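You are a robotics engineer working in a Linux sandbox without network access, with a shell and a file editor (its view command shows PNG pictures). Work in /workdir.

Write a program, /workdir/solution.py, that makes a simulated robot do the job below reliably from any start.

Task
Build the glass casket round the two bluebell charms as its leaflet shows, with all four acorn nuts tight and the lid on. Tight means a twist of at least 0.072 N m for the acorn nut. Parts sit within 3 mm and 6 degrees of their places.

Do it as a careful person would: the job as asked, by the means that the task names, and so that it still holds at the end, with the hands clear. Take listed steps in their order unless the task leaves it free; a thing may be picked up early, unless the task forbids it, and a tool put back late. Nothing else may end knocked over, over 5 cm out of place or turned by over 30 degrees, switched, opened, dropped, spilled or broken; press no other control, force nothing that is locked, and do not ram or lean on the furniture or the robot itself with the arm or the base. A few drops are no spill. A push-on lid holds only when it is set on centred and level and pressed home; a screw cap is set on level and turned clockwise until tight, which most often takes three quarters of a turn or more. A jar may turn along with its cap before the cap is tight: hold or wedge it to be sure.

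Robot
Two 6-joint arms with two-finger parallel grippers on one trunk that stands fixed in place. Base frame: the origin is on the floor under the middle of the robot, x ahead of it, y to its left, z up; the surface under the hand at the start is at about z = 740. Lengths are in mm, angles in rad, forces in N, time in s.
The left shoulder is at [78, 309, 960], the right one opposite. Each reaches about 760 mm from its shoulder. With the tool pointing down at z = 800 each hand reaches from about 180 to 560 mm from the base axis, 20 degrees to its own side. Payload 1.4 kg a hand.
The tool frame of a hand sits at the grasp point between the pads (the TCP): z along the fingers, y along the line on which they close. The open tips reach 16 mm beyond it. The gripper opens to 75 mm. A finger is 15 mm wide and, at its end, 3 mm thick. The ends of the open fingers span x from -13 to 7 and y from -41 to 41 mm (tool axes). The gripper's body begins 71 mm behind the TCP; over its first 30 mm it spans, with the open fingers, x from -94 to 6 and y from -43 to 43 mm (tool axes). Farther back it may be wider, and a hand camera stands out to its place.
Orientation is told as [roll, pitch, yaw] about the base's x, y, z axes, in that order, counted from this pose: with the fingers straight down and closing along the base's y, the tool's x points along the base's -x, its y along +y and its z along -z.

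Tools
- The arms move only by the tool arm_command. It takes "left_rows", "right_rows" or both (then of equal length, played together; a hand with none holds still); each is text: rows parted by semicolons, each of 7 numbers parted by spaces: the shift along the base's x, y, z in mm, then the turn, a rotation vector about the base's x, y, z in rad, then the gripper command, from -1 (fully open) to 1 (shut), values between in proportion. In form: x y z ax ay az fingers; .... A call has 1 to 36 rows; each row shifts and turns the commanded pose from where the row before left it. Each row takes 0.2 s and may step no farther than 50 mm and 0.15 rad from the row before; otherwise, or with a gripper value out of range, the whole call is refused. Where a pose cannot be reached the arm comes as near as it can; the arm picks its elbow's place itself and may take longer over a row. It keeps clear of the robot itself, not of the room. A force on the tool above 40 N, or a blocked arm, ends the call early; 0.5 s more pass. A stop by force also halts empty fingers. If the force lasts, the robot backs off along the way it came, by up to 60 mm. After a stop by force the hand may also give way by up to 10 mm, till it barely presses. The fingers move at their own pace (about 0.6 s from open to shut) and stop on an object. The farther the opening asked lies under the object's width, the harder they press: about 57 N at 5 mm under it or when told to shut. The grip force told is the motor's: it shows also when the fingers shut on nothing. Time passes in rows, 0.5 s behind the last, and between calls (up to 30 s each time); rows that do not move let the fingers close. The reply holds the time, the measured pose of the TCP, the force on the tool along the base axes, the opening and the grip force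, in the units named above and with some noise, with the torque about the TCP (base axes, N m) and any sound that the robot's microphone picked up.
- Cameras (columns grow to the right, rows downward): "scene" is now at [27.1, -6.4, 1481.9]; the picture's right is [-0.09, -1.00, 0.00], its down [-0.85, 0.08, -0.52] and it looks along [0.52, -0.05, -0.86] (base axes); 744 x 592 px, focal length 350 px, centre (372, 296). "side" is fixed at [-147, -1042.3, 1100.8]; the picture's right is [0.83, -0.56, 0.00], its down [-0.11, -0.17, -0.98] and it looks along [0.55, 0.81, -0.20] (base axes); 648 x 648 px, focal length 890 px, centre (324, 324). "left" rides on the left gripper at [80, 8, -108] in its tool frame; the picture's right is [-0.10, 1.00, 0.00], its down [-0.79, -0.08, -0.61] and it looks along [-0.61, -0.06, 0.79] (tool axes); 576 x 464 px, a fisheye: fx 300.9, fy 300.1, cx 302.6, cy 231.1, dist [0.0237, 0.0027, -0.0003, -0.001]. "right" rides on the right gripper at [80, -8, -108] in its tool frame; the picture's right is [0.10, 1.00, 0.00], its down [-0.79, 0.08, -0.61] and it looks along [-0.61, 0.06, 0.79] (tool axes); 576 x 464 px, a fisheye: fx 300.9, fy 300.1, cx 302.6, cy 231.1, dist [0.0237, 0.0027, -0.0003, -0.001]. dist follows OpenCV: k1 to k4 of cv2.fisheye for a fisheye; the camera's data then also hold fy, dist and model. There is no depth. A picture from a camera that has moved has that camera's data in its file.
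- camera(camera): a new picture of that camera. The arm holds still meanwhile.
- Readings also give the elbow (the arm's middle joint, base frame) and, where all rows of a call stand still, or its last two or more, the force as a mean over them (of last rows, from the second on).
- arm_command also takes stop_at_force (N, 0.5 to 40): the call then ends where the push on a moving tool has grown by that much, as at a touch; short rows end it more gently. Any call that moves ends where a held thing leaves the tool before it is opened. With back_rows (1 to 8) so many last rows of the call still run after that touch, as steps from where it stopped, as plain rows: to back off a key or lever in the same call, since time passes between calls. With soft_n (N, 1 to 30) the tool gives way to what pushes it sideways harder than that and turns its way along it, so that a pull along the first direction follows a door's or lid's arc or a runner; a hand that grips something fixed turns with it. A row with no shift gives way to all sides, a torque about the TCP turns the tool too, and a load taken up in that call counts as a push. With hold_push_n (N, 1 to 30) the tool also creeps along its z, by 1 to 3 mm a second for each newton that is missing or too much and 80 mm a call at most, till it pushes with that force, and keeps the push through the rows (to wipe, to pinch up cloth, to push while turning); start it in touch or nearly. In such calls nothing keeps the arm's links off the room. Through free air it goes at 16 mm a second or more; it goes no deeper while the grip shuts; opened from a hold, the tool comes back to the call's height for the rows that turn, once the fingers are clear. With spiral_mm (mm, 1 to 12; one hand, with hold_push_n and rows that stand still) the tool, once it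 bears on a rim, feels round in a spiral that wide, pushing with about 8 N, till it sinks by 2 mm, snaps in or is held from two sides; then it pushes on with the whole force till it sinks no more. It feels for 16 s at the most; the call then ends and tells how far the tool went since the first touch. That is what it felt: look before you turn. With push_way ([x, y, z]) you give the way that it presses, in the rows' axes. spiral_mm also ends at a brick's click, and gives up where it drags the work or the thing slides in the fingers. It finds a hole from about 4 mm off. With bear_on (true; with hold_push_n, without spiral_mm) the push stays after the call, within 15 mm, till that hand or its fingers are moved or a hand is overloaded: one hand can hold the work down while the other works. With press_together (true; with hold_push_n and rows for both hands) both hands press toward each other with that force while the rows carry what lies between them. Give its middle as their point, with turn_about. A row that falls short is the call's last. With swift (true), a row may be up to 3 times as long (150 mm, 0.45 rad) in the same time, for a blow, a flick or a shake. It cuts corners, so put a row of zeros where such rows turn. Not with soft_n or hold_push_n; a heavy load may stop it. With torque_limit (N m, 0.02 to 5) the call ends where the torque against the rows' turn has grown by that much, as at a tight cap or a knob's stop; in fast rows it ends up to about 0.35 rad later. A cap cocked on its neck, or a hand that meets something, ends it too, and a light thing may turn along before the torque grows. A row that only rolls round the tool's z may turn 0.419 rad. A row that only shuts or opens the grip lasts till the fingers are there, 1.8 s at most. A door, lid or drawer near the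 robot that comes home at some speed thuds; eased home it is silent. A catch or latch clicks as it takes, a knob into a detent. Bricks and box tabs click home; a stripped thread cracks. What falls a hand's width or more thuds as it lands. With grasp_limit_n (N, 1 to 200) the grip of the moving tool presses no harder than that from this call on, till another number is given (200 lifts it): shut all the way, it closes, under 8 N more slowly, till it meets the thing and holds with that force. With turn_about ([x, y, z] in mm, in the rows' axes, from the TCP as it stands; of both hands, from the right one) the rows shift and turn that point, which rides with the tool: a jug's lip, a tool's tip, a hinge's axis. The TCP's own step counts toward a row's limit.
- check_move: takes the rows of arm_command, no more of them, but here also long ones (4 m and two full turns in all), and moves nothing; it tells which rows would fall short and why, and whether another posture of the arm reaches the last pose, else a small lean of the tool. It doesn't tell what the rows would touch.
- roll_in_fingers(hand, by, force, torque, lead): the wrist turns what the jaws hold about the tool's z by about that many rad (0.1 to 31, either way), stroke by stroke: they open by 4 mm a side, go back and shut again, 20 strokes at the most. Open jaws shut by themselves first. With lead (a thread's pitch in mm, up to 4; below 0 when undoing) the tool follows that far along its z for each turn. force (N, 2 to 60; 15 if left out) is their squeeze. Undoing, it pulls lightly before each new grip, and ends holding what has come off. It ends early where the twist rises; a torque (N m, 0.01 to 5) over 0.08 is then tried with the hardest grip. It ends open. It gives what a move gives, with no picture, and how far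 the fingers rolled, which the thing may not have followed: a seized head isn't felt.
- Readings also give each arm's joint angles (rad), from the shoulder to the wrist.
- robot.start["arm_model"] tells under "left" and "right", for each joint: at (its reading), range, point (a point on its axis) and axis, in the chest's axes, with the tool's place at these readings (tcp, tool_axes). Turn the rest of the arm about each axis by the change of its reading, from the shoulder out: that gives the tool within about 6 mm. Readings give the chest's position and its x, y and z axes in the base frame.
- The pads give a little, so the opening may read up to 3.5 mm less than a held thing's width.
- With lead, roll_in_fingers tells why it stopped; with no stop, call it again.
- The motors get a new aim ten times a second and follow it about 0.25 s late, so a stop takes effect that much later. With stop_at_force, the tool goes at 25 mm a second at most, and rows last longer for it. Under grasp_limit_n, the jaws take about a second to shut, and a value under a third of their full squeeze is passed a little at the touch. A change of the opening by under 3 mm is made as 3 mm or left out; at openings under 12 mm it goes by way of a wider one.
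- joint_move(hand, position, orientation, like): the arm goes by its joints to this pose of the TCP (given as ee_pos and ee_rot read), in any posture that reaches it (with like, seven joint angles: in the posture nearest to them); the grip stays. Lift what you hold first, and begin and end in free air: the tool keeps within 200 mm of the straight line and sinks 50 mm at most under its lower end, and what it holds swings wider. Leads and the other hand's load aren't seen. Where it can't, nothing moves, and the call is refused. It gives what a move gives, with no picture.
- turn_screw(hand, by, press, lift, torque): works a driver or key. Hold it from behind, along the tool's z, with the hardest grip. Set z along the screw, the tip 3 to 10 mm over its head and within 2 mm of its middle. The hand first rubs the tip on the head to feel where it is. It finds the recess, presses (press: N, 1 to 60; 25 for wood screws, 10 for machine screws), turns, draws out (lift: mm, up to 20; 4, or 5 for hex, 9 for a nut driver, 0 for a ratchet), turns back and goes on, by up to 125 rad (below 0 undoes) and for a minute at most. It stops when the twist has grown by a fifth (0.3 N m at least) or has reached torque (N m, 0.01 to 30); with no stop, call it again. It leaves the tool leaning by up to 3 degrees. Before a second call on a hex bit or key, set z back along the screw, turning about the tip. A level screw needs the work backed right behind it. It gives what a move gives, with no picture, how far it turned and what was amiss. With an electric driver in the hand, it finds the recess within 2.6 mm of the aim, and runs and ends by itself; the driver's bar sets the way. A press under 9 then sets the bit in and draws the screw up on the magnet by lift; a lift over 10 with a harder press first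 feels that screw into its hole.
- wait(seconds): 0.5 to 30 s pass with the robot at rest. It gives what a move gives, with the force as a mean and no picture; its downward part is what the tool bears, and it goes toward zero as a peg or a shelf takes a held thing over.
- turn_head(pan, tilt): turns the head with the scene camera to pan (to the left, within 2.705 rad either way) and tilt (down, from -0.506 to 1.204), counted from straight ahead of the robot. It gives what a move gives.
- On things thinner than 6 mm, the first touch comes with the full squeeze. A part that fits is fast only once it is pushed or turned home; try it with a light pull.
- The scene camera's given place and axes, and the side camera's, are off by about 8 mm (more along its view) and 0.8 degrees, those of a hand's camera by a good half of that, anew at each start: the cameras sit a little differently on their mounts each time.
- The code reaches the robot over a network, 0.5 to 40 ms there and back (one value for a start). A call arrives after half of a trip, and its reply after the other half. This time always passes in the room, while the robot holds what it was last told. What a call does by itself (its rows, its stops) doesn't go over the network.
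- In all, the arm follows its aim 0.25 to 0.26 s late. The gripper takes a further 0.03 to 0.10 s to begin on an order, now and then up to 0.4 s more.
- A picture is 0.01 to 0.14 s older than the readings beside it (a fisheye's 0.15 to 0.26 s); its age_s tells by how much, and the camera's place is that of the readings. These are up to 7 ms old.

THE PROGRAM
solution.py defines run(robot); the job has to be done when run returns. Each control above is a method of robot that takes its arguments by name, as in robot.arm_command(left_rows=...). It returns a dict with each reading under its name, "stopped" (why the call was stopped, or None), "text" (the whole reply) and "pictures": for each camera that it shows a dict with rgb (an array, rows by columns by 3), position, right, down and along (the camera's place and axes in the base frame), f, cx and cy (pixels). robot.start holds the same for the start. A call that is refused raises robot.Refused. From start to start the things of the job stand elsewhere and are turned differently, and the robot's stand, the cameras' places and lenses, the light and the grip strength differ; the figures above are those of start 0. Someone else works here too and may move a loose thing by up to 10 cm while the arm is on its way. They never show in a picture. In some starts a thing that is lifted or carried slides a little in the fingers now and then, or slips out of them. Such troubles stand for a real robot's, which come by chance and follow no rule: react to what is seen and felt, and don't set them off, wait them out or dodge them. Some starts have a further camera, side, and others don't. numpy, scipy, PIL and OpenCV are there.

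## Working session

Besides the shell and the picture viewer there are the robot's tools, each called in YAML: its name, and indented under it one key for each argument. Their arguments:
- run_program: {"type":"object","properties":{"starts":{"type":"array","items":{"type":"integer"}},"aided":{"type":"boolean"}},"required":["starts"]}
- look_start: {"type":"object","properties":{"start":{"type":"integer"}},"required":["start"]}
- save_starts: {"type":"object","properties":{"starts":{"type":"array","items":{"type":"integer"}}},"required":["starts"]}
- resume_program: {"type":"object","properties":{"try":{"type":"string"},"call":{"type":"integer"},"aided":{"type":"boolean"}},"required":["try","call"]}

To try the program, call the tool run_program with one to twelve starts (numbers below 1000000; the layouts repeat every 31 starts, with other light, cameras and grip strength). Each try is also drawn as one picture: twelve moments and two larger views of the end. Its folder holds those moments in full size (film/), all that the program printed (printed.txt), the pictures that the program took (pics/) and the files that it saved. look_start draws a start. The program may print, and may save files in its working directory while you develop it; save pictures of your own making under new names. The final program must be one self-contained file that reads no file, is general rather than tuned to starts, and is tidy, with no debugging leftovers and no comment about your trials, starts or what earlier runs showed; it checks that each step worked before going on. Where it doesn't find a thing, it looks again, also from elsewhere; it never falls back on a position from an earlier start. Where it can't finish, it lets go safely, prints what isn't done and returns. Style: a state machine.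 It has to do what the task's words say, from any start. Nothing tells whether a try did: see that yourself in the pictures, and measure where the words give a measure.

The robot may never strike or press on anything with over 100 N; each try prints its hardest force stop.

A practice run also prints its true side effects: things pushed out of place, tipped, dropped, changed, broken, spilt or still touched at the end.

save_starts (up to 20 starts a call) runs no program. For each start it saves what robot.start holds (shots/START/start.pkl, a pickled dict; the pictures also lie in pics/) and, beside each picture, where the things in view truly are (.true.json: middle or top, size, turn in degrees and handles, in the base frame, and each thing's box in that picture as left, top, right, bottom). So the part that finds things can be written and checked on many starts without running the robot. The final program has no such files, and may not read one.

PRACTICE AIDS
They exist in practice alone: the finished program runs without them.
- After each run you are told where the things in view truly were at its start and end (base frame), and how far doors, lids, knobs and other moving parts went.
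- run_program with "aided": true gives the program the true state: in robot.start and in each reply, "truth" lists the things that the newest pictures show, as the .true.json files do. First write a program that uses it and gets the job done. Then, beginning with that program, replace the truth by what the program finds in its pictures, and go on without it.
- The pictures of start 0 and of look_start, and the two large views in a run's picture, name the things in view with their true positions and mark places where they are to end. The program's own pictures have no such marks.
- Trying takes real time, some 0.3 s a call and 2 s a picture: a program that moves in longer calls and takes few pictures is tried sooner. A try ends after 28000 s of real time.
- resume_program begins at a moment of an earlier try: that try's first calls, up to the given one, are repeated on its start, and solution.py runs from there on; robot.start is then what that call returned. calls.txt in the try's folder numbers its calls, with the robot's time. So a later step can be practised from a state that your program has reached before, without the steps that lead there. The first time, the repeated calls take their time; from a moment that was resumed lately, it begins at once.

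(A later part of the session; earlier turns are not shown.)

```bash
cd /workdir && cat src/f_small.py src/f_sight.py && sed -n 1,80p src/j_nuts.py
```

```text
# ---------------------------------------------------------------- finding charms and nuts from close by

def span_of(view, place, mm):
    return int(mm * view.focal[0] / norm(place - view.pose[:3, 3])) + 2


def levels_at(scene, place, margin):
    """The heights at which a small thing may lie within that margin of a place, lowest first."""
    tops = [(TABLE, -np.inf)]
    for thing in scene.all(*PLATES):
        corner = thing.solids[0, 1] - (0, 0, 1.5 * (thing.kind == "cushion"))
        tops.append((thing.place[2] + corner[2], (abs(apply(inv(thing.pose), place)[:2]) - corner[:2]).max()))
    floor = max(top for top, outside in tops if outside < -margin)
    return sorted(top for top, outside in tops if outside < margin and top >= floor)


def bail_merit(view, T):
    """How well the picture shows a dark bail where a charm at pose T would have it."""
    points = edge_pixels(view, SHAPES["bail"], T)[0]
    if len(points) < 4:
        return 0.0
    core = np.c_[np.minimum(points[:, 0], BAIL[0]), 0 * points[:, 0], points[:, 2]]
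    inside, outside = (view.sample(view.pixel(apply(T, core + (points - core) * k))[None])[0] for k in (0.45, 1.7))
    darker = np.log((outside[:, 1:].sum(1) + 8) / (inside[:, 1:].sum(1) + 8))
    return np.clip(darker, -0.2, 0.45).sum() / 20


def fit_charm(scene, views, place, spread):
    """A charm lying near that place, level or leaning on something. The last view counts most."""
    views, levels = [view.lit(place) for view in views], levels_at(scene, place, spread + 6)
    view, disc = views[-1], SHAPES["disc"]
    guesses = [flat(*place[:2], z, 0) for z in levels]
    level = best(refine([view], disc, T, RESTING, 4) for T in slide(view, disc, guesses, span_of(view, place, spread), True))
    if level.pose is None:
        return level
    middle, leaning = apply(level.pose, (0, 0, 5)), []
    for a in np.arange(8) * np.pi / 4:
        start = pose(rot(rz(a)[:, 0] * 20 * DEG), view.on_level(view.pixel(middle), levels[0] + 11)) @ shift(z=-5)
        leaning.append(refine(views, disc, start, (20, 20, 1, 0.1, 0.1, 0.01), 6))
    leaning = best(fit for fit in leaning if 6 * DEG < slant(fit.pose) < 40 * DEG)
    rival = np.mean([refine([v], disc, level.pose, RESTING, 4).score for v in views])
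    fit, free = (leaning, (20, 20, 0.2, 0.004, 0.004, 0.1)) if leaning.score > rival + 0.02 else (level, RESTING)
    turns = [fit.pose @ pose(rz(a)) for a in np.arange(0, 360, 3) * DEG]
    merits = [np.mean([bail_merit(v, T) for v in views]) for T in turns]
    fit = refine([view], SHAPES["charm"], turns[np.argmax(merits)], free, 3)
    fit.bail = max(merits)
    return fit


def neck_merits(view, poses):
    """How well the picture shows the dark neck of a bail against the red cushion, for a charm at each of the poses."""
    spots = np.array([[(r, y, BAIL[2]) for r in np.linspace(20, 25, 5)] for y in (-4.6, -3.6, -0.8, 0, 0.8, 3.6, 4.6)])
    uv = view.pixel(np.array([apply(T, spots) for T in poses]))
    red = np.log(view.sample(uv)[..., 0] + 8)
    darker = np.minimum(red[:, :2].mean(1), red[:, 5:].mean(1)) - red[:, 2:5].mean(1)
    return (np.clip(darker, -0.3, 1) * view.shows(uv).all(1)).mean(1)


def fit_on_cushion(views, charm, base):
    """A charm in the casket: first its disc, then its bail, whichever way that points. It scores 0 if the bail is not seen."""
    bodies = base.bodies(1) + [body for part in base.parts if part.kind in ("rim", "nut") for body in part.bodies()]
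    views = [view.lit(charm.place).without(*bodies, margin=1) for view in views]
    starts = [charm.pose] + slide(views[0], SHAPES["disc"], [charm.pose], 16, True)
    disc = best(refine(views, SHAPES["disc"], T, (3, 3, 2, 0.05, 0.05, 0.001), 6) for T in starts)
    turns = [disc.pose @ pose(rz(a)) for a in np.arange(360) * DEG]
    merits = sum(neck_merits(view, turns) for view in views)
    fit = refine(views, SHAPES["charm"], turns[merits.argmax()], (0.5, 0.5, 0.5, 0.02, 0.02, 0.03), 2)
    say('   bail', disc.score, merits.max(), fit.score, show(inv(base.pose) @ fit.pose))
    fit.score *= merits.max() > 0.17
    return fit


def lying(place, yaw, level):
    """Pose of a nut that lies with its middle at that place and its dome toward yaw."""
    return pose(rz(yaw) @ ry(np.pi / 2), (*place[:2], level + 6.45)) @ shift(z=-NUT_MIDDLE)


NUT_MIDDLE = 7.0


def outline_match(view, T, span):
    """Slides a nut's outline over the brass in the picture. Gives the match and the shift in pixels."""
    outline = cv2.convexHull(view.pixel(apply(T, SHAPES["nut"].skin)).astype(np.float32))[:, 0]
    corner, size = np.floor(outline.min(0)) - 4, np.ptp(outline, axis=0).astype(int) + 10
    fine = np.zeros(4 * size[::-1], np.uint8)
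    cv2.fillConvexPoly(fine, np.round(((outline - corner + 0.5) * 4 - 0.5) * 8).astype(np.int32), 255, shift=3)
    inside = cv2.resize(fine, size, interpolation=cv2.INTER_AREA).astype(np.float32) / 255
    around = cv2.dilate(inside, cv2.getStructuringElement(cv2.MORPH_ELLIPSE, (7, 7))) - inside
    grid = np.dstack(np.meshgrid(*(corner[i] - span + np.arange(size[i] + 2 * span) for i in (0, 1))))
    yellow, shown = view.sample(grid)[..., 0], view.shows(grid)
    full = max(np.sort((yellow * shown).ravel())[-int(0.35 * inside.sum()) - 1], 34)
    brass = np.clip((yellow / full - 0.62) / 0.22, -1, 1) * shown
    match = cv2.matchTemplate(brass.astype(np.float32), inside - 0.7 * around, cv2.TM_CCORR) / (inside + 0.7 * around).sum()
    away = norm(np.indices(match.shape) - span, axis=0) / span
    y, x = np.unravel_index((match - 0.1 * away ** 2 - (away > 1)).argmax(), match.shape)
    return match[y, x], np.array([x, y]) - span


def hole_merit(view, T):
    """Where the flat end of a nut at pose T faces the camera: whether its dark hole is there."""
    shown = np.clip((unit(T[:3, 3] - view.pose[:3, 3]) @ T[:3, 2] - 0.1) / 0.3, 0, 1)
    spots = [(x, y, 0.8) for x in (-1, 0, 1) for y in (-1, 0, 1)] + list(SHAPES["nut"].skin[40:160:4] * (0.6, 0.6, 1))
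    light = view.sample(view.pixel(apply(T, spots))[None])[0].sum(1)
    return shown * np.clip((0.55 - np.sort(light[:9])[2] / (np.percentile(light[9:], 75) + 1)) / 0.2, -1, 1)


def stands(thing):
    return thing.kind == "nut" and slant(thing.pose) < 0.5


def fit_nut(scene, views, place, spread, upright):
    """A nut near that place, in a few views; the last one gives the pose. `upright` tells what to expect."""
    brass, fits = [view.brass() for view in views], []
    for level in levels_at(scene, place, spread + 6):
        for T in [flat(*place[:2], level, 0)] + [lying(place, yaw, level) for yaw in np.arange(16) * np.pi / 8]:
            middle, poses, score = apply(T, (0, 0, NUT_MIDDLE)), [], 0
            for view, yellow in zip(views, brass):
                match, move = outline_match(yellow, T, span_of(view, middle, spread))
                poses.append(shift(*(view.on_level(view.pixel(middle) + move, middle[2]) - middle)) @ T)
                score += (match + 0.1 * hole_merit(view, poses[-1])) / len(views)
            borne = level == levels_at(scene, apply(poses[-1], (0, 0, NUT_MIDDLE)), 3)[-1]
            fits.append((score - 0.15 * (not borne), poses))
    finer = []
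    for score, poses in sorted(fits, key=lambda fit: -fit[0] - (upright and slant(fit[1][0]) < 0.5))[:6]:
        free = (20, 20, 0.02, 0.002, 0.002, 0.002 if slant(poses[0]) < 0.5 else 0.12)
        parts = [refine([view], SHAPES["nut"], T, free, 3) for view, T in zip(brass, poses)]
        score += np.mean([part.score + 0.1 * hole_merit(view, part.pose) for view, part in zip(views, parts)])
        apart = between(parts[0].pose @ shift(z=NUT_MIDDLE), parts[-1].pose @ shift(z=NUT_MIDDLE))
        score -= 0.04 * max(norm(apart[:3]) - 1.5, 0) + 0.3 * max(abs(apart[5]) - 0.1, 0)
        finer.append(Fit(parts[-1].pose, score - 0.1 * ((slant(poses[0]) < 0.5) != upright)))
    return best(finer)


# ---------------------------------------------------------------- finding the large parts again

def in_sight(view, thing, share=0.55, within=300):
    eye = apply(inv(thing.pose), view.pose[:3, 3])
    return norm(eye) < within and len(edge_pixels(view, thing.shape, thing.pose)[0]) > share * len(thing.shape.edges(eye)[0])


RESTING = (20, 20, 0.2, 0.002, 0.002, 0.15)
LEVEL, NEARLY_LEVEL = (20, 20, 0.5, 0.004, 0.004, 0.15), (20, 20, 3, 0.02, 0.02, 0.15)
PLATES = ("base", "cushion", "rack", "rim board", "nut board")


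def facing(view, T):
    """How squarely the camera sees a flat part: 0 for edge-on."""
    return abs(T[:3, 2] @ unit(T[:3, 3] - view.pose[:3, 3]))


def rest_level(T):
    return TABLE + RIM_REST * (T[2, 3] > TABLE + 8)


def rests(kind, T):
    """Whether a large part at that pose stands level on the table, or the rim on its board."""
    return slant(T) < 3 * DEG and abs(T[2, 3] - (rest_level(T) if kind == "rim" else TABLE)) < 6


def chart_of(scene, view, but=(), margin=3, plates=False):
    """The chart of a picture, with the things in `but` left out, or all of them but their flat tops."""
    bodies = [body for thing in but if thing.kind not in ("wall", "guard") for body in thing.bodies(plates and thing.kind in PLATES)]
    return Chart(view.without(*bodies, margin=margin), GRID[scene.free_around(GRID) > 15])


def past_load(view):
    """The view without what the hand holds."""
    return view if view.arm.held is None else view.without(*view.arm.held.bodies())


def fit_standing(view, shape, T, span):
    """Fits a shape that stands about level, within `span` pixels of pose T."""
    guesses = [moved(T, np.r_[0, 0, 0, 0, 0, turn]) for turn in np.arange(-3, 4) * 0.03]
    free = search(view, shape, T, span)
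    starts = [T] + slide(view, shape, guesses, span, True)[:4] + ([] if free.pose is None else [levelled(free.pose)])
    fits = sorted((refine([view], shape, start, LEVEL, 4, T) for start in starts), key=lambda fit: -fit.score)
    return best(refine([view], shape, fit.pose, NEARLY_LEVEL, 3) for fit in fits[:3]), free


def sight(rig, view, thing, span=12, least=0.3, within=0, turn=0.25):
    """Fits a part that stands level on the table or its board, and learns from it. Tells whether it was found.

    With `within`, the part is first sought by its colours that far around.
    """
    shape, guess, clear = thing.shape, thing.pose, past_load(view)
    if within:
        rough = chart_of(rig.scene, clear).locate(paint_of(thing), guess, within, turn)
        say('   rough', thing.kind, rough.score, dif(guess, rough.pose))
        if rough.score < 0.25:
            return False
        guess = rough.pose
    fit = fit_standing(clear, shape, guess, span)[0] if rig.calibrated else search(clear, shape, guess, span)
    say('   fit', thing.kind, fit.score, fit.count, fit.pose is not None and dif(guess, fit.pose))
    if fit.score < least or slant(fit.pose) > 12 * DEG or rig.calibrated and not rests(thing.kind, fit.pose):
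        return False
    thing.anchor = rig.learn(view, fit, rest_level(guess), thing.anchor)
    for other in rig.scene.things:
        if other.anchor is not None:
            other.put(flat(*rig.anchors[other.anchor]))
    clear.pose = view.pose
    thing.put(levelled(refine([clear], shape, fit.pose, RESTING, 3, thing.pose).pose))
    return True


def register(view, thing, lifted=False):
    """Takes the camera's pose from a large part in the picture."""
    standing, free = fit_standing(past_load(view), thing.shape, thing.pose, 8)
    fit = free if lifted and free.score > standing.score + 0.02 else standing
    if fit.score < 0.25:
        raise Lost(thing)
    view.pose = thing.pose @ inv(fit.pose) @ view.pose


def fit_in_casket(views, part):
    """A large part at its seat or, where it fits clearly better there, a little off it."""
    if part.kind in PANES:
        spread, starts = (1, 1, 3, 0.02, 0.02, 0.005), [shift(z=z) @ part.pose for z in range(0, 46, 3)]
    else:
        views = [view.lit(part.place) for view in views]
        spread, starts = (3, 3, 2, 0.05, 0.05, 0.08), [part.pose] + slide(views[0], part.shape, [part.pose], 16, True)
    fits = [refine(views, part.shape, T, spread, 6) for T in starts]
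    return best(fits) if best(fits).score > fits[0].score + 0.03 else fits[0]


def pane_offset(view, pane):
    """How far along its length a held pane is from its supposed pose, by the corners of the end that faces the camera."""
    end, offsets = np.sign(apply(inv(pane.pose), view.pose[:3, 3])[0]), np.arange(-4, 4.1, 0.2)

    def contrast(z, ways, distances):
        corners = np.array([[(end * pane.solids[0, 1, 0] + x, y, z) for y in (-0.6, 0, 0.6)] for x in offsets])
        uv, colours = view.pixel(apply(pane.pose, corners)), []
        for way in ways:
            step = view.pixel(apply(pane.pose, corners + 0.3 * way)) - uv
            colours.append(np.mean([view.sample(uv + d * step / norm(step, axis=2, keepdims=True)) for d in distances], (0, 2)))
        return 1 - 40 / (norm(colours[0] - colours[1], axis=1) + 40)

    merit = contrast(PANE_HEIGHT, (np.array([-end, 0, 0]), -UP), (0.7, 1.2)) + 0.5 * contrast(0, (UP, -UP), (0.7, 1.5, 2.5))
    return 0.8 * offsets[np.argmax(merit * np.exp(-offsets ** 2 / 12.5))]


def fit_anyhow(scene, view, thing, place):
    """A large part near that place, level or leaning on other things."""
    chart, tilts = chart_of(scene, view), np.arange(-60, 61, 12) * DEG
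    rough = [chart.locate(paint_of(thing), flat(*place[:2], TABLE + z, 0), 110, np.pi / 2) for z in range(0, 61, 12)]
    starts = [fit.pose @ shift(z=6) @ pose(rz(turn) @ rot((a, b, 0))) @ shift(z=-6) for fit in sorted(rough, key=lambda fit: -fit.score)[:3]
              for a, b, turn in itertools.product(tilts, tilts, (-0.12, 0, 0.12))]
    fits = [refine([view], thing.shape, T) for T in slide(view, thing.shape, starts, 22)[:25]]
    for level in (TABLE, TABLE + RIM_REST)[:1 + (thing.kind == "rim")]:
        start = chart.locate(paint_of(thing), flat(*place[:2], level, 0), 110, np.pi / 2).pose
        fits.append(fit_standing(view, thing.shape, start, 14)[0])
    base = scene.one("base")
    return best(fit for fit in fits if fit.pose is not None and fit.pose[2, 3] > TABLE - 6 and fit.count > 50
                and (thing is base or base.distance(apply(fit.pose, thing.skin())).min() > -4))


CALIBRATION_VIEWS = ((0, 0.3, 0, 130), (-0.9, 0.1, 0.2, 110), (-1.8, 0, -0.2, 90), (-0.7, 0.7, 0, 80), (0, -0.4, 0.1, 80),
                     (0.6, 0.6, -0.1, 90), (1.8, 0.1, 0.2, 90), (1.0, -0.3, -0.2, 80), (0, 0, 0, 70))


def calibrate(rig, arm, things):
    """Looks at known parts from many sides, to learn the arm's errors and its camera's seat."""
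    things = sorted(things, key=lambda thing: arm.distance(thing.place))
    views = []
    for k, (turn, tilt, lean, distance) in enumerate(CALIBRATION_VIEWS):
        target = things[0] if tilt < 0 else things[k % len(things)]
        arm.travel(arm.viewpoint(target.place + (0, 0, 15), turn, tilt, lean, distance + 40 * (k < 2)))
        views.append(arm.look())
        if k == 1:
            arm.find_mount(views)
        for view in views if k == 1 else views[-1:] if k > 1 else ():
            for thing in things:
                view.pose = arm.true(view.q, view.slack) @ arm.mount
                if in_sight(view, thing):
                    sight(rig, view, thing, 15, within=70 * (k < 3 or thing.anchor is None))
    arm.find_mount(views)


# ---------------------------------------------------------------- the acorn nuts

NUT_SEAT, THREAD, LEAD = POST_TOP + RIM_THICK, 4.4, 0.7
NUT_GRIPS = upright_nut_grips([0])
RIM_BARS = [(x, y) for x in (-25, 0, 25) for y in (-37.5, 37.5)] + [(x, y) for x in (-57.5, 57.5) for y in (-8, 8)]
SPINNING_GRIP, TIGHTENING_GRIP, TIGHT = 11, 40, 0.105
FREE_TURNS = 5.7


def stood_up(grip, spots):
    """Poses in which a lying nut, held with this grip, can be let go to stand: upright, or so nearly that it rights itself."""
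    for lean in np.arange(0, 21, 5) * DEG:
        T = pose(ry(lean * np.sign(grip.pose[0, 2])), (0, 0, 6.2 * np.sin(lean)))
        if apply(T @ grip.pose, BULK_POINTS)[:, 2].min() > 9:
            for (spot, cost), yaw in itertools.product(spots, np.arange(18) * np.pi / 9):
                yield flat(*spot, TABLE, yaw) @ T, cost + 20 * lean


class Fastener(Gatherer):
    """Stands the nuts up, starts them on their studs, runs them down and tightens them."""

    def stud_place(self, stud):
        return apply(self.base.pose, (*stud, NUT_SEAT))

    def stud_arm(self, stud):
        arm = self.nearest_arm(self.stud_place(stud))
        if not self.stroke_range(arm, stud):
            raise Astray("a stud is out of reach")
        return arm

    def on_stud(self, stud, yaw, height=0.0):
        """Pose of a hand that holds a nut that high over the rim."""
        return flat(*self.stud_place(stud) + height * UP, yaw) @ NUT_GRIPS[0].pose

    def stroke_range(self, arm, stud):
        """The hand's yaws, in clockwise order, through the longest stroke that it can make round a stud."""
        yaws = arm.azimuth(self.stud_place(stud)) + np.arange(120, -121, -7.5) * DEG
        fine = [min(arm.spare(self.on_stud(stud, yaw, z)) for z in (-5, 27)) > 10
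                and self.scene.clearance(placed(arm.side, self.on_stud(stud, yaw), BULK_POINTS), [arm.held]) > 1 for yaw in yaws]
        runs = [[yaw for yaw, _ in run] for good, run in itertools.groupby(zip(yaws, fine), lambda entry: entry[1]) if good]
        return max((run for run in runs if len(run) > 5), key=len, default=[])

    def uprighting(self, nut, arms):
        """A plan that stands a lying nut where one of the arms can take it from straight above."""
        ways = [(0, arm, grip) for arm in arms for grip in NUT_GRIPS[::2]]
        spots = [(T[:2, 3], cost + onward_cost(ways, T)) for T, cost in self.spots(nut, 12, arms)]
        return plan(self, nut, lambda grip: stood_up(grip, spots), UPRIGHTING_GRIPS)

    def laying_ready(self, nut):
        """A plan that lays a lying nut down so that it can be stood up next."""
        choices = [grip for grip in UPRIGHTING_GRIPS if -0.55 < grip.tilt < 0 or grip.tilt > 0.75]
        poses = self.resting_poses(nut, [(0, arm, grip) for arm in self.arms for grip in choices])[:120]
        return plan(self, nut, [(T, cost + pick_cost(self, Thing("nut", T), [nut], choices)) for T, cost in poses])

    def plan_staging(self, nut, arm, haste):
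        """A plan that brings a nut a step nearer to standing ready for an arm. Roundabout ones count against it by `haste`."""
        planners = [lambda: self.uprighting(nut, [arm]), lambda: self.uprighting(nut, self.arms), lambda: self.laying_ready(nut),
                    lambda: plan(self, nut, self.resting_poses(nut, arms=[arm])), lambda: plan(self, nut, self.resting_poses(nut))]
        chosen, least = None, np.inf
        for rank, planner in enumerate(planners[3 * stands(nut):]):
            option = planner() if least > 18 + haste * rank else None
            if option is not None and option.cost + haste * rank < least:
                chosen, least = option, option.cost + haste * rank
        return chosen

    def plan_nut(self, nut, stud):
        """A plan that takes a nut upright to a stud, after standing it up and bringing it near as needed."""
        arm = self.stud_arm(stud)
        start = self.on_stud(stud, self.stroke_range(arm, stud)[1])
        for k in range(7):
            if not nut.studied:
                self.study(nut)
            if stands(nut):
                chosen = plan(self, nut, lambda grip: [(start @ inv(grip.pose), 0)], NUT_GRIPS, [arm])
                if chosen is not None and chosen.cost < 25 + 5 * k:
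                    return chosen
            staging = self.plan_staging(nut, arm, 10 + 8 * k)
            if staging is None:
```

```bash
cd /workdir && cat src/d_arm.py && cat dev/main.py && cat build.py && ls runs/055_start203 | head -50
```

```text
# ---------------------------------------------------------------- one arm

# An arm's errors: joint zeros, give under gravity and play (shoulder turn, two wrist joints); the tool's seat; the arm's stand.
JOINTS, SEAT, STAND = slice(0, 13), slice(13, 19), slice(19, 25)
ERROR_UNITS = np.r_[[DEG] * 13, np.repeat([1, DEG, 1, DEG], 3)]
ERROR_SPREAD = ERROR_UNITS * np.r_[0.5, 0.3, 0.4, 2.5, 2, 2, 0.03, 0.06, 0.15, 0.25, 0.04, 0.05, 0.06,
                                   0.5, 0.5, 0.5, 0.15, 0.15, 0.15, 1.2, 1.2, 0.8, 0.2, 0.35, 0.05]
PLAY = 0.15 * DEG


def typical_errors(side):
    return ERROR_UNITS * np.r_[0, 0.4, 0.4, 0, 0, 0, 0.06, 0.04, 0.48, 0.34, -0.12, 0.05, 0.14,
                               -0.25, 0, -0.15, 0.18, -0.3, 0, 0, 0, 0.7, 0.2 * side, -0.78, 0]


def error_basis(side, q, slack):
    """Matrix that turns the error parameters into link angles minus motor angles."""
    torque = gravity_torques(side, q)
    basis = np.c_[np.eye(6), np.diag(torque - (0, 10, 4.8, 0, 0, 0))[:, 1:5], np.zeros((6, 3))]
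    basis[0, 10] = slack
    basis[3, 11], basis[4, 12] = np.tanh(torque[3:5] / 0.04)
    return basis


class Arm:
    """Moves a hand to true poses. `aim` is the commanded pose in the motors' own reckoning."""

    def __init__(self, rig, name):
        self.rig, self.name, self.side = rig, name, 1 if name == "left" else -1
        self.errors = typical_errors(self.side)
        # The readings give the right place in the middle of the arm's range, whatever the joints' zeros.
        self.middle = np.array([400.0, 300 * self.side, 950])
        _, points, axes = chain(self.side, inverse(self.side, hand_pose(self.middle, 0))[0])
        self.trim = np.cross(axes, points - self.middle).T
        self.mount = nominal_mount(self.side)
        self.q, self.slack, self.grip = None, 0.0, -1.0
        self.note(rig.robot.start)
        self.aim, self.aim_known, self.rows_played = self.reading, False, 0

    def note(self, reply):
        roll, pitch, yaw = reply[self.name + "_ee_rot"]
        self.reading = pose(rz(yaw) @ ry(pitch) @ rx(roll) @ DOWN, reply[self.name + "_ee_pos"])
        q = inverse(self.side, self.reading)[0]
        if self.q is not None:
            self.slack = np.clip(self.slack + (q[0] - self.q[0]) / PLAY, -1, 1)
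        self.q, self.gap = q, reply[self.name + "_finger_gap"]
        self.force = np.array(reply[self.name + "_force"])

    @property
    def stand(self):
        return shift(*(self.middle + self.trim @ self.errors[:6])) @ twist(self.errors[STAND]) @ shift(*-self.middle)

    def links(self, q, slack=0.0):
        return q + error_basis(self.side, q, slack) @ self.errors[JOINTS]

    def true(self, q, slack=0.0):
        return self.stand @ forward(self.side, self.links(q, slack)) @ twist(self.errors[SEAT])

    def solve(self, T):
        """The links' angles at a true pose, and the reach that is left."""
        return inverse(self.side, inv(self.stand) @ T)

    @property
    def pose(self):
        return self.true(self.q, self.slack)

    def motors(self, T):
        links = self.solve(T @ inv(twist(self.errors[SEAT])))[0]
        q = links - self.errors[:6]
        return q + links - self.links(q)

    def spare(self, T):
        """Reach to spare at a pose, in mm; it is negative, too, near the end of a joint's range."""
        links, reach = self.solve(T)
        q = links - self.errors[:6]
        room = min((q - JOINT_LOW).min(), (JOINT_HIGH - q).min()) - 0.06
        extension = norm(FOREARM) * np.cos(q[2] - np.arctan2(FOREARM[2], FOREARM[0]))
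        motor_reach = UPPER_ARM + norm(FOREARM) - np.sqrt(UPPER_ARM ** 2 + FOREARM @ FOREARM + 2 * UPPER_ARM * extension)
        return min(reach, motor_reach, 1000 * room)

    def azimuth(self, p):
        d = np.asarray(p)[:2] - shoulder(self.side)[:2]
        return np.arctan2(d[1], d[0])

    def distance(self, p):
        return norm(np.asarray(p)[:2] - shoulder(self.side)[:2])

    def rows(self, aims, hold):
        steps = [between(a, b) for a, b in zip([self.aim] + aims, aims)] + [np.zeros(6)] * hold
        return [" ".join("%.5f" % v for v in (*step, self.grip)) for step in steps]

    def send(self, aims, hold=2, **options):
        """Plays a row for each aim. Returns why the robot stopped early, or None."""
        rows = self.rows(aims, hold)
        self.aim, self.rows_played = ([self.aim] + aims)[-1], self.rows_played + len(aims)
        for i in range(0, len(rows), 36):
            reply = self.rig.call("arm_command", **{self.name + "_rows": ";".join(rows[i:i + 36])}, **options)
            if reply["stopped"]:
                break
        if reply["stopped"]:
            self.lose_aim()
        return reply["stopped"]

    def lose_aim(self):
        self.aim, self.aim_known = self.reading, False

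    def regain_aim(self):
        """In free air, sets the commanded pose to a known one: it is lost at a stop, and drifts a little with each row."""
        if self.aim_known and self.rows_played < 150:
            return
        aim = self.aim if self.aim_known else self.reading
        R = aim[:3, :3] @ DOWN
        angles = [np.arctan2(R[2, 1], R[2, 2]), -np.arcsin(R[2, 0]), np.arctan2(R[1, 0], R[0, 0])]
        try:
            self.rig.call("joint_move", hand=self.name, position=aim[:3, 3].tolist(),
                          orientation=[float(a) for a in angles], like=np.insert(self.q, 2, 0).tolist())
            self.aim, self.aim_known = aim, True
        except self.rig.robot.Refused:
            self.aim = aim
        self.rows_played = 0

    def swing_aims(self, goals, pace):
        aims, q0 = [], inverse(self.side, self.aim)[0]
        for goal in goals:
            q1 = self.motors(goal)
            way = [forward(self.side, q0 + (q1 - q0) * u) for u in np.linspace(0, 1, 7)]
            steps = np.array([between(a, b) for a, b in zip(way, way[1:])]) * 6
            length = max(norm(steps[:, :3], axis=1).max(), norm(steps[:, 3:], axis=1).max() * 290)
            aims += [forward(self.side, q0 + (q1 - q0) * u) for u in eased(length, pace)]
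            q0 = q1
        return aims

    def swing(self, goals, pace=36.0, hold=2):
        """Goes through the poses by the joints."""
        stopped = self.send(self.swing_aims(goals, pace), hold)
        lag = between(self.aim, self.reading)
        if norm(lag[:3]) > 11 or norm(lag[3:]) > 2.5 * DEG:
            self.lose_aim()
        return stopped

    def barred(self, goals):
        """Whether the robot would stop a swing short, to keep its arms apart."""
        aims = self.swing_aims(goals, 36)
        rows = self.rows(aims[::-1 - len(aims) // 36][::-1], 0)
        return bool(rows) and "would meet" in self.rig.robot.check_move(**{self.name + "_rows": ";".join(rows)})["text"]

    def glide(self, goal, pace=12.0, hold=2, start=None, **options):
        """Moves the aim along a straight line by as much as lies between `start` (the hand) and the goal."""
        start = self.pose if start is None else start
        step = between(start, goal)
        first, aims = forward(self.side, self.motors(start)), []
        for u in eased(max(norm(step[:3]), norm(step[3:]) * 200), pace):
            there = forward(self.side, self.motors(moved(start, step * u)))
            aims.append(pose(there[:3, :3] @ first[:3, :3].T @ self.aim[:3, :3],
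                             self.aim[:3, 3] + there[:3, 3] - first[:3, 3]))
        return self.send(aims, hold, **options)

    def nudge(self, move, **options):
        return self.glide(shift(*move) @ self.pose, **options)

    def rise(self, height, pace=10.0):
        """Lifts the hand straight up, as far as the arm reaches."""
        goal = shift(z=height) @ self.pose
        while goal[2, 3] > self.pose[2, 3] + 8 and self.spare(goal) < min(0, self.spare(self.pose)):
            goal = shift(z=-3) @ goal
        for _ in range(3):
            if goal[2, 3] - self.pose[2, 3] < 3:
                break
            self.glide(shift(z=max(self.push, -5) + 5) @ goal, pace, hold=1)

    def settle(self, goal, within=(1.0, 1.0, 2.0), turn=0.6 * DEG, tries=6):
        """Corrects the hand's place until it is within the bounds, unless something holds it back."""
        for _ in range(tries):
            now = self.pose
            miss = goal[:3, 3] - now[:3, 3]
            if (abs(miss) < within).all() and norm(log(goal[:3, :3] @ now[:3, :3].T)) < turn:
                return True
            move, lead = miss * (abs(miss) > 0.5 * np.array(within)), self.aim[:3, 3] - self.reading[:3, 3]
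            resisted = move[2] < 0 and self.push > 11 or lead[:2] @ unit(move[:2]) > 13
            if resisted or self.glide(pose(goal[:3, :3], now[:3, 3] + move), hold=1):
                break
        return False

    def open_to(self, gap):
        self.grip = float(np.clip(1 - gap / 37.5, -1, 1))
        self.send([], hold=2)

    @property
    def push(self):
        """How far the aim lies below the hand: some mm in free air, and about 1 more for each newton."""
        return self.reading[2, 3] - self.aim[2, 3]

    def relax(self, push=0.0):
        if self.aim_known and self.push > push + 1:
            self.send([shift(z=self.push - push) @ self.aim], hold=0)

    def shut(self, force):
        self.grip = 1.0
        for _ in range(3):
            if not self.send([], hold=2, grasp_limit_n=force):
                break
        return self.gap

    def look(self):
        view = View(self.rig.robot.camera(camera=self.name)["pictures"][self.name])
        view.arm, view.q, view.slack, view.gap = self, self.q, self.slack, self.gap
        view.pose = self.pose @ self.mount
        for solid in gripper_solids(self.gap):
            view.hide(apply(inv(self.mount), solid))
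        if self.gap > 70:
            self.open_view = copy.copy(view)
        return view

    def find_mount(self, views):
        """Finds the camera's true seat from the open fingers in its pictures."""
        shape, nominal = open_gripper_shape(self.side), nominal_mount(self.side)
        spread, bare = (6, 6, 6, 0.01, 0.01, 0.01), [View(view.picture) for view in views]
        for view in bare:
            view.pose = nominal
        guesses = [shift(*nominal[:3, 2] * z) for z in range(-15, 16, 3)]
        seat = best(refine([view], shape, guess, spread, prior=np.eye(4))
                    for view in bare[:3] for guess in slide(view, shape, guesses, 20)[:3])
        seat = refine(bare, shape, seat.pose, spread, 3, np.eye(4))
        self.mount = inv(seat.pose) @ nominal
        return seat.score


def eased(length, pace):
    """Fractions of a way, in steps no longer than `pace`, with a gentle start and end."""
    count = int(np.ceil(length / pace + 1e-9))
    if count < 3:
        return np.arange(1, count + 1) / count
    steps = np.r_[0.4, np.ones(count), 0.6, 0.25]
    return np.cumsum(steps) / steps.sum()


# ---------------------------------------------------------------- both arms and their calibration

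class Rig:
    """The robot. Sightings of parts that rest on the table tell how far its arms are from their readings."""

    def __init__(self, robot):
        self.robot, self.scene = robot, Scene()
        self.arms = [Hand(self, "left"), Hand(self, "right")]
        self.left, self.right = self.arms
        self.anchors, self.levels, self.sightings, self.calibrated = [], [], [], False
        self.covariance = np.diag(np.tile(ERROR_SPREAD, 2) ** 2)

    def call(self, control, **arguments):
        self.reply = getattr(self.robot, control)(**arguments)
        for arm in self.arms:
            arm.note(self.reply)
        return self.reply

    def other(self, arm):
        return self.arms[arm is self.left]

    def _misfit(self, arm, q, slack, seen, anchor):
        """Where a part was seen relative to its anchor, and how that changes with the parameters."""
        n = len(ERROR_SPREAD)
        tool, (_, points, axes) = arm.true(q, slack), chain(arm.side, arm.links(q, slack))
        T, W = tool @ arm.mount @ seen, flat(*self.anchors[anchor])
        p = T[:3, 3]
        J, i, k = np.zeros((6, 2 * n + 4 * len(self.anchors))), n * self.arms.index(arm), 2 * n + 4 * anchor
        own = J[:, i:i + n]
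        axes = axes @ arm.stand[:3, :3].T
        own[:, JOINTS] = np.c_[np.cross(axes, p - apply(arm.stand, points)), axes].T @ error_basis(arm.side, q, slack)
        own[:3, :6] += arm.trim
        for part, frame, pivot in ((SEAT, tool[:3, :3], tool[:3, 3]), (STAND, np.eye(3), arm.middle)):
            own[:, part] = np.block([[frame, np.cross(frame.T, p - pivot).T], [0 * frame, frame]])
        J[0, k] = J[1, k + 1] = J[2, k + 2] = J[5, k + 3] = -1
        return between(W, T), J

    def learn(self, view, fit, level, anchor=None):
        """Takes in a sighting of a part lying at that level. Returns its anchor: a new one if it has moved."""
        noise = np.linalg.inv(fit.information + np.diag([0.1] * 3 + [1e3] * 3))
        noise = 3 * noise + np.diag([0.45] * 3 + [0.07 * DEG] * 3) ** 2
        sighting = (view.arm, view.q, view.slack, inv(view.pose) @ fit.pose)
        if anchor is not None:
            miss, J = self._misfit(*sighting, anchor)
            if miss @ np.linalg.solve(J @ self.covariance @ J.T + noise, miss) > 90:
                anchor = None
        if anchor is None:
            anchor = len(self.anchors)
            self.anchors.append(np.array([*fit.pose[:2, 3], level, heading(fit.pose)]))
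            self.levels.append(level)
        self.sightings.append((*sighting, anchor, np.linalg.inv(noise)))
        self._solve()
        view.pose = view.arm.true(view.q, view.slack) @ view.arm.mount
        fit.pose = view.pose @ sighting[3]
        return anchor

    def _solve(self):
        n = len(ERROR_SPREAD)
        prior = np.r_[np.tile(ERROR_SPREAD, 2), np.tile([300, 300, 0.5, 3], len(self.anchors))] ** -2.0
        for k in range(12):
            distrust = 0.5 if k < 5 and not self.calibrated else 1
            H, g = np.diag(prior), np.zeros(len(prior))
            g[:2 * n] = prior[:2 * n] * np.concatenate([arm.errors - typical_errors(arm.side) for arm in self.arms])
            g[2 * n + 2::4] = prior[2 * n + 2::4] * (np.array(self.anchors)[:, 2] - self.levels)
            for *sighting, weight in self.sightings:
                miss, J = self._misfit(*sighting)
                used = np.flatnonzero(J.any(0))
                JW = J[:, used].T @ weight / (1 + miss @ weight @ miss / 12) ** distrust
                H[np.ix_(used, used)] += JW @ J[:, used]
                g[used] += JW @ miss
            self.covariance = np.linalg.inv(H)
            step = -self.covariance @ g
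            for arm, change in zip(self.arms, step[:2 * n].reshape(2, n)):
                arm.errors += change
            for anchor, change in zip(self.anchors, step[2 * n:].reshape(-1, 4)):
                anchor += change
            if -step @ g < 0.3 and distrust == 1:
                break
STOP_AT=globals().get('STOP_AT');START_AT=globals().get('START_AT')
_print=print
def print(*a):
    if a and not str(a[0]).startswith('['): tell(*a)
    else: _print(*a)
@guarded
def run(robot):
    if robot.start['time']>0: w,state=restore(robot);state=START_AT or state;w.setbacks=0
    else: w,state=Builder(robot),'survey';pickle.dump(robot.last_truth,open('truth0.pkl','wb'))
    t0=time.time()
    while state is not None and state!=STOP_AT:
        say('STATE',state,round(time.time()-t0),getattr(w,'reply',{}).get('time'))
        state=w.step(state)
        checkpoint('%04d_%s'%(CALLS[0],state),(w,state))
        if w.setbacks>MAXSET: break
    tell('END',state,'setbacks',w.setbacks,'tight',len(w.tight),'seated',sum(t.seated for t in w.scene.things))
import sys,glob,base64,zlib,pickle,pickletools,os
src=''.join(open(f).read() for f in sorted(glob.glob('/workdir/src/*.py')))
extra='';res={}
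for n in sys.argv[1:]:
    if n.endswith('.pkl'):
        d=open(n,'rb').read();call=next(a for op,a,_ in pickletools.genops(d) if op.name.startswith('BININT'))
        t=[float(l.split()[1]) for l in open(os.path.dirname(n)+'/calls.txt') if l.split()[0]==str(call)][0]
        res[t]=base64.b64encode(zlib.compress(d));print(os.path.dirname(n).split('/')[-1],'call',call,'time',t)
    elif '=' in n: extra+='\n'+n+'\n'
    else: extra+='\n\n'+open('/workdir/dev/'+n+'.py').read()
if res: extra+='\nRESUME=%r\n'%res
open('/workdir/solution.py','w').write(src+extra)
compile(src+extra,'solution.py','exec')
calls.txt
ck_0045_find_parts.pkl
ck_0076_place_base.pkl
ck_0093_place_base.pkl
ck_0118_fit_cushion.pkl
ck_0118_place_base.pkl
ck_0193_fit_charms.pkl
ck_0247_fit_charms.pkl
ck_0319_fit_charms.pkl
ck_0319_fit_panes.pkl
ck_0386_fit_panes.pkl
ck_0421_fit_panes.pkl
ck_0460_fit_panes.pkl
ck_0520_fit_panes.pkl
ck_0520_fit_rim.pkl
ck_0520_gather_nuts.pkl
ck_0520_return_rack.pkl
ck_0583_fit_nuts.pkl
ck_0640_fit_nuts.pkl
ck_0750_recover.pkl
ck_0758_check_parts.pkl
ck_0758_fit_charms.pkl
ck_0758_fit_cushion.pkl
ck_0758_fit_nuts.pkl
ck_0758_fit_panes.pkl
ck_0758_fit_rim.pkl
ck_0758_gather_nuts.pkl
ck_0758_return_rack.pkl
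ck_0760_recover.pkl
ck_0803_recover.pkl
ck_0845_recover.pkl
ck_0887_recover.pkl
ck_0930_recover.pkl
ck_0972_recover.pkl
ck_1014_recover.pkl
ck_1056_recover.pkl
ck_1098_recover.pkl
ck_1140_give_up.pkl
detail.txt
film
film.png
log.pkl
moves.pkl
pics
printed.txt
solution.py
truth0.pkl
```

```bash
cd /workdir && sed -n 80,275p src/j_nuts.py && grep -n "def press_down" -A32 src/g_handling.py
```

```text
            if staging is None:
                self.free(nut)
            else:
                self.shift_to(nut, staging)
        raise Trouble("a nut does not come to stand within reach")

    def turn(self, arm, stud, yaws, height, **options):
        return arm.send([forward(arm.side, arm.motors(self.on_stud(stud, yaw, height))) for yaw in yaws], **options)

    def twist_felt(self, arm):
        return self.reply[arm.name + "_wrist_torque"][2]

    def height_over(self, arm, stud):
        """Looks how high the held nut is over its seat on a stud."""
        arm.send([], hold=1)
        view = arm.look()
        register(view, self.base, lifted=True)
        return (view.pose @ inv(arm.mount) @ arm.hold)[2, 3] - self.stud_place(stud)[2]

    def holds_fast(self, arm, stud):
        """Pulls lightly at the held nut. It counts as loose only if it is twice seen to draw away from the casket."""
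        low = arm.pose
        with contextlib.suppress(Lost):
            start = self.height_over(arm, stud)
            for pull in (13 + arm.push, 9):
                arm.nudge((0, 0, pull), pace=4, hold=1)
                drawn = self.height_over(arm, stud) - start
                say('   pulled', drawn, dif(low, arm.pose), arm.push)
                if drawn < max(0.7 * (arm.pose - low)[2, 3], 4.2):
                    break
            else:
                return False
        press_down(arm, low, 0, beyond=1)
        return True

    def ease_on(self, arm, goal):
        """Lowers the held nut onto its stud. Off the middle, it would jerk the casket and turn the charms in their recesses.

        The joints' friction sets a descending hand aside, so the descent is tried in the air until it ends over the stud.
        """
        for attempt in range(6):
            arm.nudge((0, 0, goal[2, 3] + THREAD + 1.5 - arm.pose[2, 3] + arm.push), pace=6, hold=1)
            miss = (goal - arm.pose)[:2, 3]
            say('   ease', dif(goal, arm.pose))
            if norm(miss) < 0.55 + 0.1 * attempt or attempt == 5:
                break
            arm.nudge((*0.8 * miss, 14), hold=0)
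        arm.nudge((*0.4 * miss, -5.5), hold=1)
        say('   eased', dif(goal, arm.pose))
        return THREAD + press_down(arm, shift(z=THREAD) @ goal, 0, beyond=3, follow=False)

    def start_nut(self, arm, stud):
        """Sets the held nut on its stud and gives it the first stroke. Lets go only once it has caught the thread."""
        nut, yaws = arm.held, self.stroke_range(arm, stud)[1:]
        for _ in range(3):
            seat = inv(self.base.pose) @ self.on_stud(stud, yaws[0]) @ arm.hold
            seat[:3, 3] = (*stud, NUT_SEAT)
            goal = self.line_up(arm, seat, THREAD + 12, 0.8)
            height = self.ease_on(arm, goal)
            say('   on stud', height, dif(goal, arm.pose))
            axis = shift(*self.stud_place(stud))
            stroke = [axis @ flat(0, 0, height - 7, yaw - yaws[0]) @ inv(axis) @ goal for yaw in yaws]
            arm.send([forward(arm.side, arm.motors(T)) for T in stroke])
            say('   started')
            if self.holds_fast(arm, stud):
                nut.turned, arm.held = yaws[0] - yaws[-1], None
                return self.lift_off(arm, stud, yaws[-1])
            arm.rise(12, 6)
        raise Trouble("a nut does not go on its stud")

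    def lift_off(self, arm, stud, yaw):
        arm.grip = 1 - NUT_GRIPS[0].opening / 37.5
        self.turn(arm, stud, [yaw], 1, hold=3)
        self.turn(arm, stud, [yaw], 27, hold=0)

    def hover(self, arm, stud, yaw):
        """Brings the open hand just above a stud and looks. Tells how far the casket has been shifted and turned."""
        arm.grip = 1 - NUT_GRIPS[0].opening / 37.5
        arm.travel(self.on_stud(stud, yaw, 27))
        arm.regain_aim()
        return self.find_casket(arm)

    def find_casket(self, arm):
        before, view, self.base.anchor = self.base.pose, arm.look(), None
        if not sight(self, view, self.base, 12, 0.25) and not sight(self, view, self.base, within=110, turn=0.8):
            raise Lost(self.base)
        step = between(before, self.base.pose)
        return norm(step[:2]), abs(step[5])

    def regrip(self, arm, nut, stud, yaw, force):
        """From just above a nut on its stud, comes down and shuts the hand on it. Gives the hand's height."""
        height = max(THREAD - LEAD * nut.turned / (2 * np.pi), 0) * 0.5 + 2.8
        arm.glide(self.on_stud(stud, yaw, height + 2), hold=1)
        arm.settle(self.on_stud(stud, yaw, height), (1.5, 1.5, 1.2), 1.0 * DEG, 3)
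        arm.relax()
        if not 9 < arm.shut(force) < 16:
            self.lift_off(arm, stud, yaw)
            raise Lost(nut, "is not on its stud")
        return height

    def run_down(self, nut, stud):
        """Spins a started nut most of the way down with a light grip, unless the casket begins to turn along."""
        arm = self.stud_arm(stud)
        yaws = self.stroke_range(arm, stud)
        while nut.drags < 2 and nut.turned + yaws[0] - yaws[-1] < 2 * np.pi * FREE_TURNS:
            shifted, turned = self.hover(arm, stud, yaws[0])
            if shifted > 12:
                raise Trouble("the casket has been moved")
            if turned > 3 * DEG:
                nut.drags += 1
            else:
                self.turn(arm, stud, yaws, self.regrip(arm, nut, stud, yaws[0], SPINNING_GRIP) - 7)
                say('   stroke', self.twist_felt(arm), arm.gap, arm.force)
                nut.turned += yaws[0] - yaws[-1]
                self.lift_off(arm, stud, yaws[-1])
            yaws = self.stroke_range(arm, stud) or yaws

    def plan_steadying(self, arm, stud, shunned):
        """A short stroke, and a pose in which the other hand's shut fingers bear on the rim well away from it. With their cost."""
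        helper, yaws, poses = self.other(arm), self.stroke_range(arm, stud), []
        strokes = [yaws[i:i + 9] for i in range(0, max(len(yaws) - 8, 1), 2)] if yaws else []
        swept = [cKDTree(np.vstack([limb(arm.side, self.on_stud(stud, yaw, z)) for yaw in stroke[::4] for z in (2, 27)]))
                 for stroke in strokes]
        for (x, y), yaw, lean in itertools.product(RIM_BARS * bool(yaws), np.arange(24) * np.pi / 12, np.arange(-50, 51, 10) * DEG):
            T = hand_pose((0, 0, 0), heading(self.base.pose) + yaw, 0, lean)
            tips = apply(T, [(1, side, 16.5) for side in (-2.5, 2.5)])
            T[:3, 3] = self.stud_place((x, y)) - tips[tips[:, 2].argmin()]
            if norm(stud - (x, y)) > 90 and T[:2, 2] @ unit((self.stud_place(stud) - T[:3, 3])[:2]) > 0.3:
                askew = abs(np.cos(yaw) if abs(y) > 30 else np.sin(yaw))
                cost = reach_cost(helper, T) + 5 * askew + max(120 - norm(stud - (x, y)), 0) / 4
                poses.append((cost + 15 * shunned.count((arm, (x, y))), (x, y), T))
        chosen = (np.inf, None, None, None)
        for cost, bar, T in sorted(poses, key=lambda entry: entry[0]):
            if cost >= chosen[0]:
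                break
            points = np.vstack([limb(helper.side, shift(z=z) @ T) for z in (0, 40)])
            apart = [tree.query(points)[0].min() for tree in swept]
            cost += max(110 - max(apart), 0) / 3 + room_cost(helper, T, 0, self.scene.one("rim"))
            if max(apart) > 33 and cost < chosen[0]:
                chosen = (cost, strokes[np.argmax(apart)], bar, inv(self.base.pose) @ T)
        return chosen

    def plan_tightening(self, nut, stud):
        """Which arm turns, through which yaws, and where the other one bears on the casket. What failed before is shunned."""
        cost, yaws, bar, bearing, arm = min(((*self.plan_steadying(arm, stud, nut.tried), arm) for arm in self.arms), key=lambda way: way[0])
        if cost == np.inf:
            raise Astray("no way to steady the casket")
        say('   steady', arm.name[0], stud, bar, round(cost))
        return arm, yaws, bar, bearing

    def steady(self, helper, bearing):
        """Sets the shut fingers on the rim and bears down."""
        helper.grip = 1.0
        helper.travel(above(helper, self.base.pose @ bearing, 40))
        sight(self, helper.look(), self.base, 12, 0.25)
        helper.settle(shift(z=10) @ self.base.pose @ bearing, (1.5, 1.5, 3), 1.5 * DEG, 4)
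        self.base.anchor = None
        miss = press_down(helper, self.base.pose @ bearing, 3, beyond=4)
        say('   helper', miss, dif(self.base.pose @ bearing, helper.pose), helper.force)
        if abs(miss) > 3.5:
            raise Trouble("the %s hand misses the rim" % helper.name)

    def tighten(self, nut, stud):
        """Turns a nut in small steps until it is felt to be tight, while the other hand holds the casket down."""
        arm, yaws, bar, bearing = self.plan_tightening(nut, stud)
        helper, (shifted, turned) = self.other(arm), self.hover(arm, stud, yaws[0])
        if shifted > 12 or turned > 6 * DEG:
            raise Trouble("the casket has been moved")
        nut.tried.append((arm, bar))
        arm.busy = helper.busy = True
        self.steady(helper, bearing)
        drag, start = [], self.base.pose
        for yaw in yaws:
            self.turn(arm, stud, [yaw], 27)
            drag.append(self.twist_felt(arm))
        say('   drag', np.round(drag, 3))
        tight = TIGHT + max(np.median(drag[1:]), 0.025)
        for _ in range(50):
            self.turn(arm, stud, yaws[::-1], 27)
            self.find_casket(arm)
            slip = between(start, self.base.pose)
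            if norm(slip[:2]) > 12 or abs(slip[5]) > 8 * DEG:
                raise Trouble("the casket slips from under the %s hand" % helper.name)
            height, felt = self.regrip(arm, nut, stud, yaws[0], TIGHTENING_GRIP), []
            for yaw in yaws:
                self.turn(arm, stud, [yaw], height - 5)
                felt.append(self.twist_felt(arm))
                if len(felt) > 2 and min(felt[-2:]) > tight:
                    break
            say('   felt', felt, arm.gap)
            self.lift_off(arm, stud, yaw)
            if min(felt[-2:]) > tight:
                helper.rise(40)
                arm.busy = helper.busy = False
                return
        raise Trouble("a nut does not get tight")
240:def press_down(arm, goal, press=3.0, beyond=8.0, follow=True):
241-    """Lowers the hand until it bears on something or is beyond the goal. Tells how far above the goal it ends."""
242-    if arm.pose[2, 3] - goal[2, 3] > 9:
243-        arm.glide(shift(z=4) @ goal, pace=6, hold=1)
244-    heights = [np.inf, arm.pose[2, 3]]
245-    for _ in range(14 + int(press / 2)):
246-        move = (goal[:3, 3] - arm.pose[:3, 3]) * (follow and arm.push < 4)
247-        stopped = arm.nudge((*np.clip(move[:2], -0.7, 0.7), -2.5), hold=1)
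248-        heights.append(arm.pose[2, 3])
249-        bears = (arm.push > 7.5 + press or arm.force[2] > 13 + 1.5 * press) and heights[-3] - heights[-1] < 1.6
250-        if stopped or bears or heights[-1] < goal[2, 3] - beyond:
251-            break
252-    return heights[-1] - goal[2, 3]
253-
254-
255-def wiggle(arm, radius):
256-    """Works the hand round in a small spiral and back to its middle, keeping its push."""
257-    u = np.arange(1, 25) / 24
258-    size, angle = radius * np.minimum(np.sqrt(u / 0.7), (1 - u) / 0.3), 8 * np.pi * u
259-    arm.send([moved(arm.aim, np.array([r * np.cos(a), r * np.sin(a), 0, 0, 0, r / 300 * np.sin(2.3 * a)]))
260-              for r, a in zip(size, angle)], hold=1)
```

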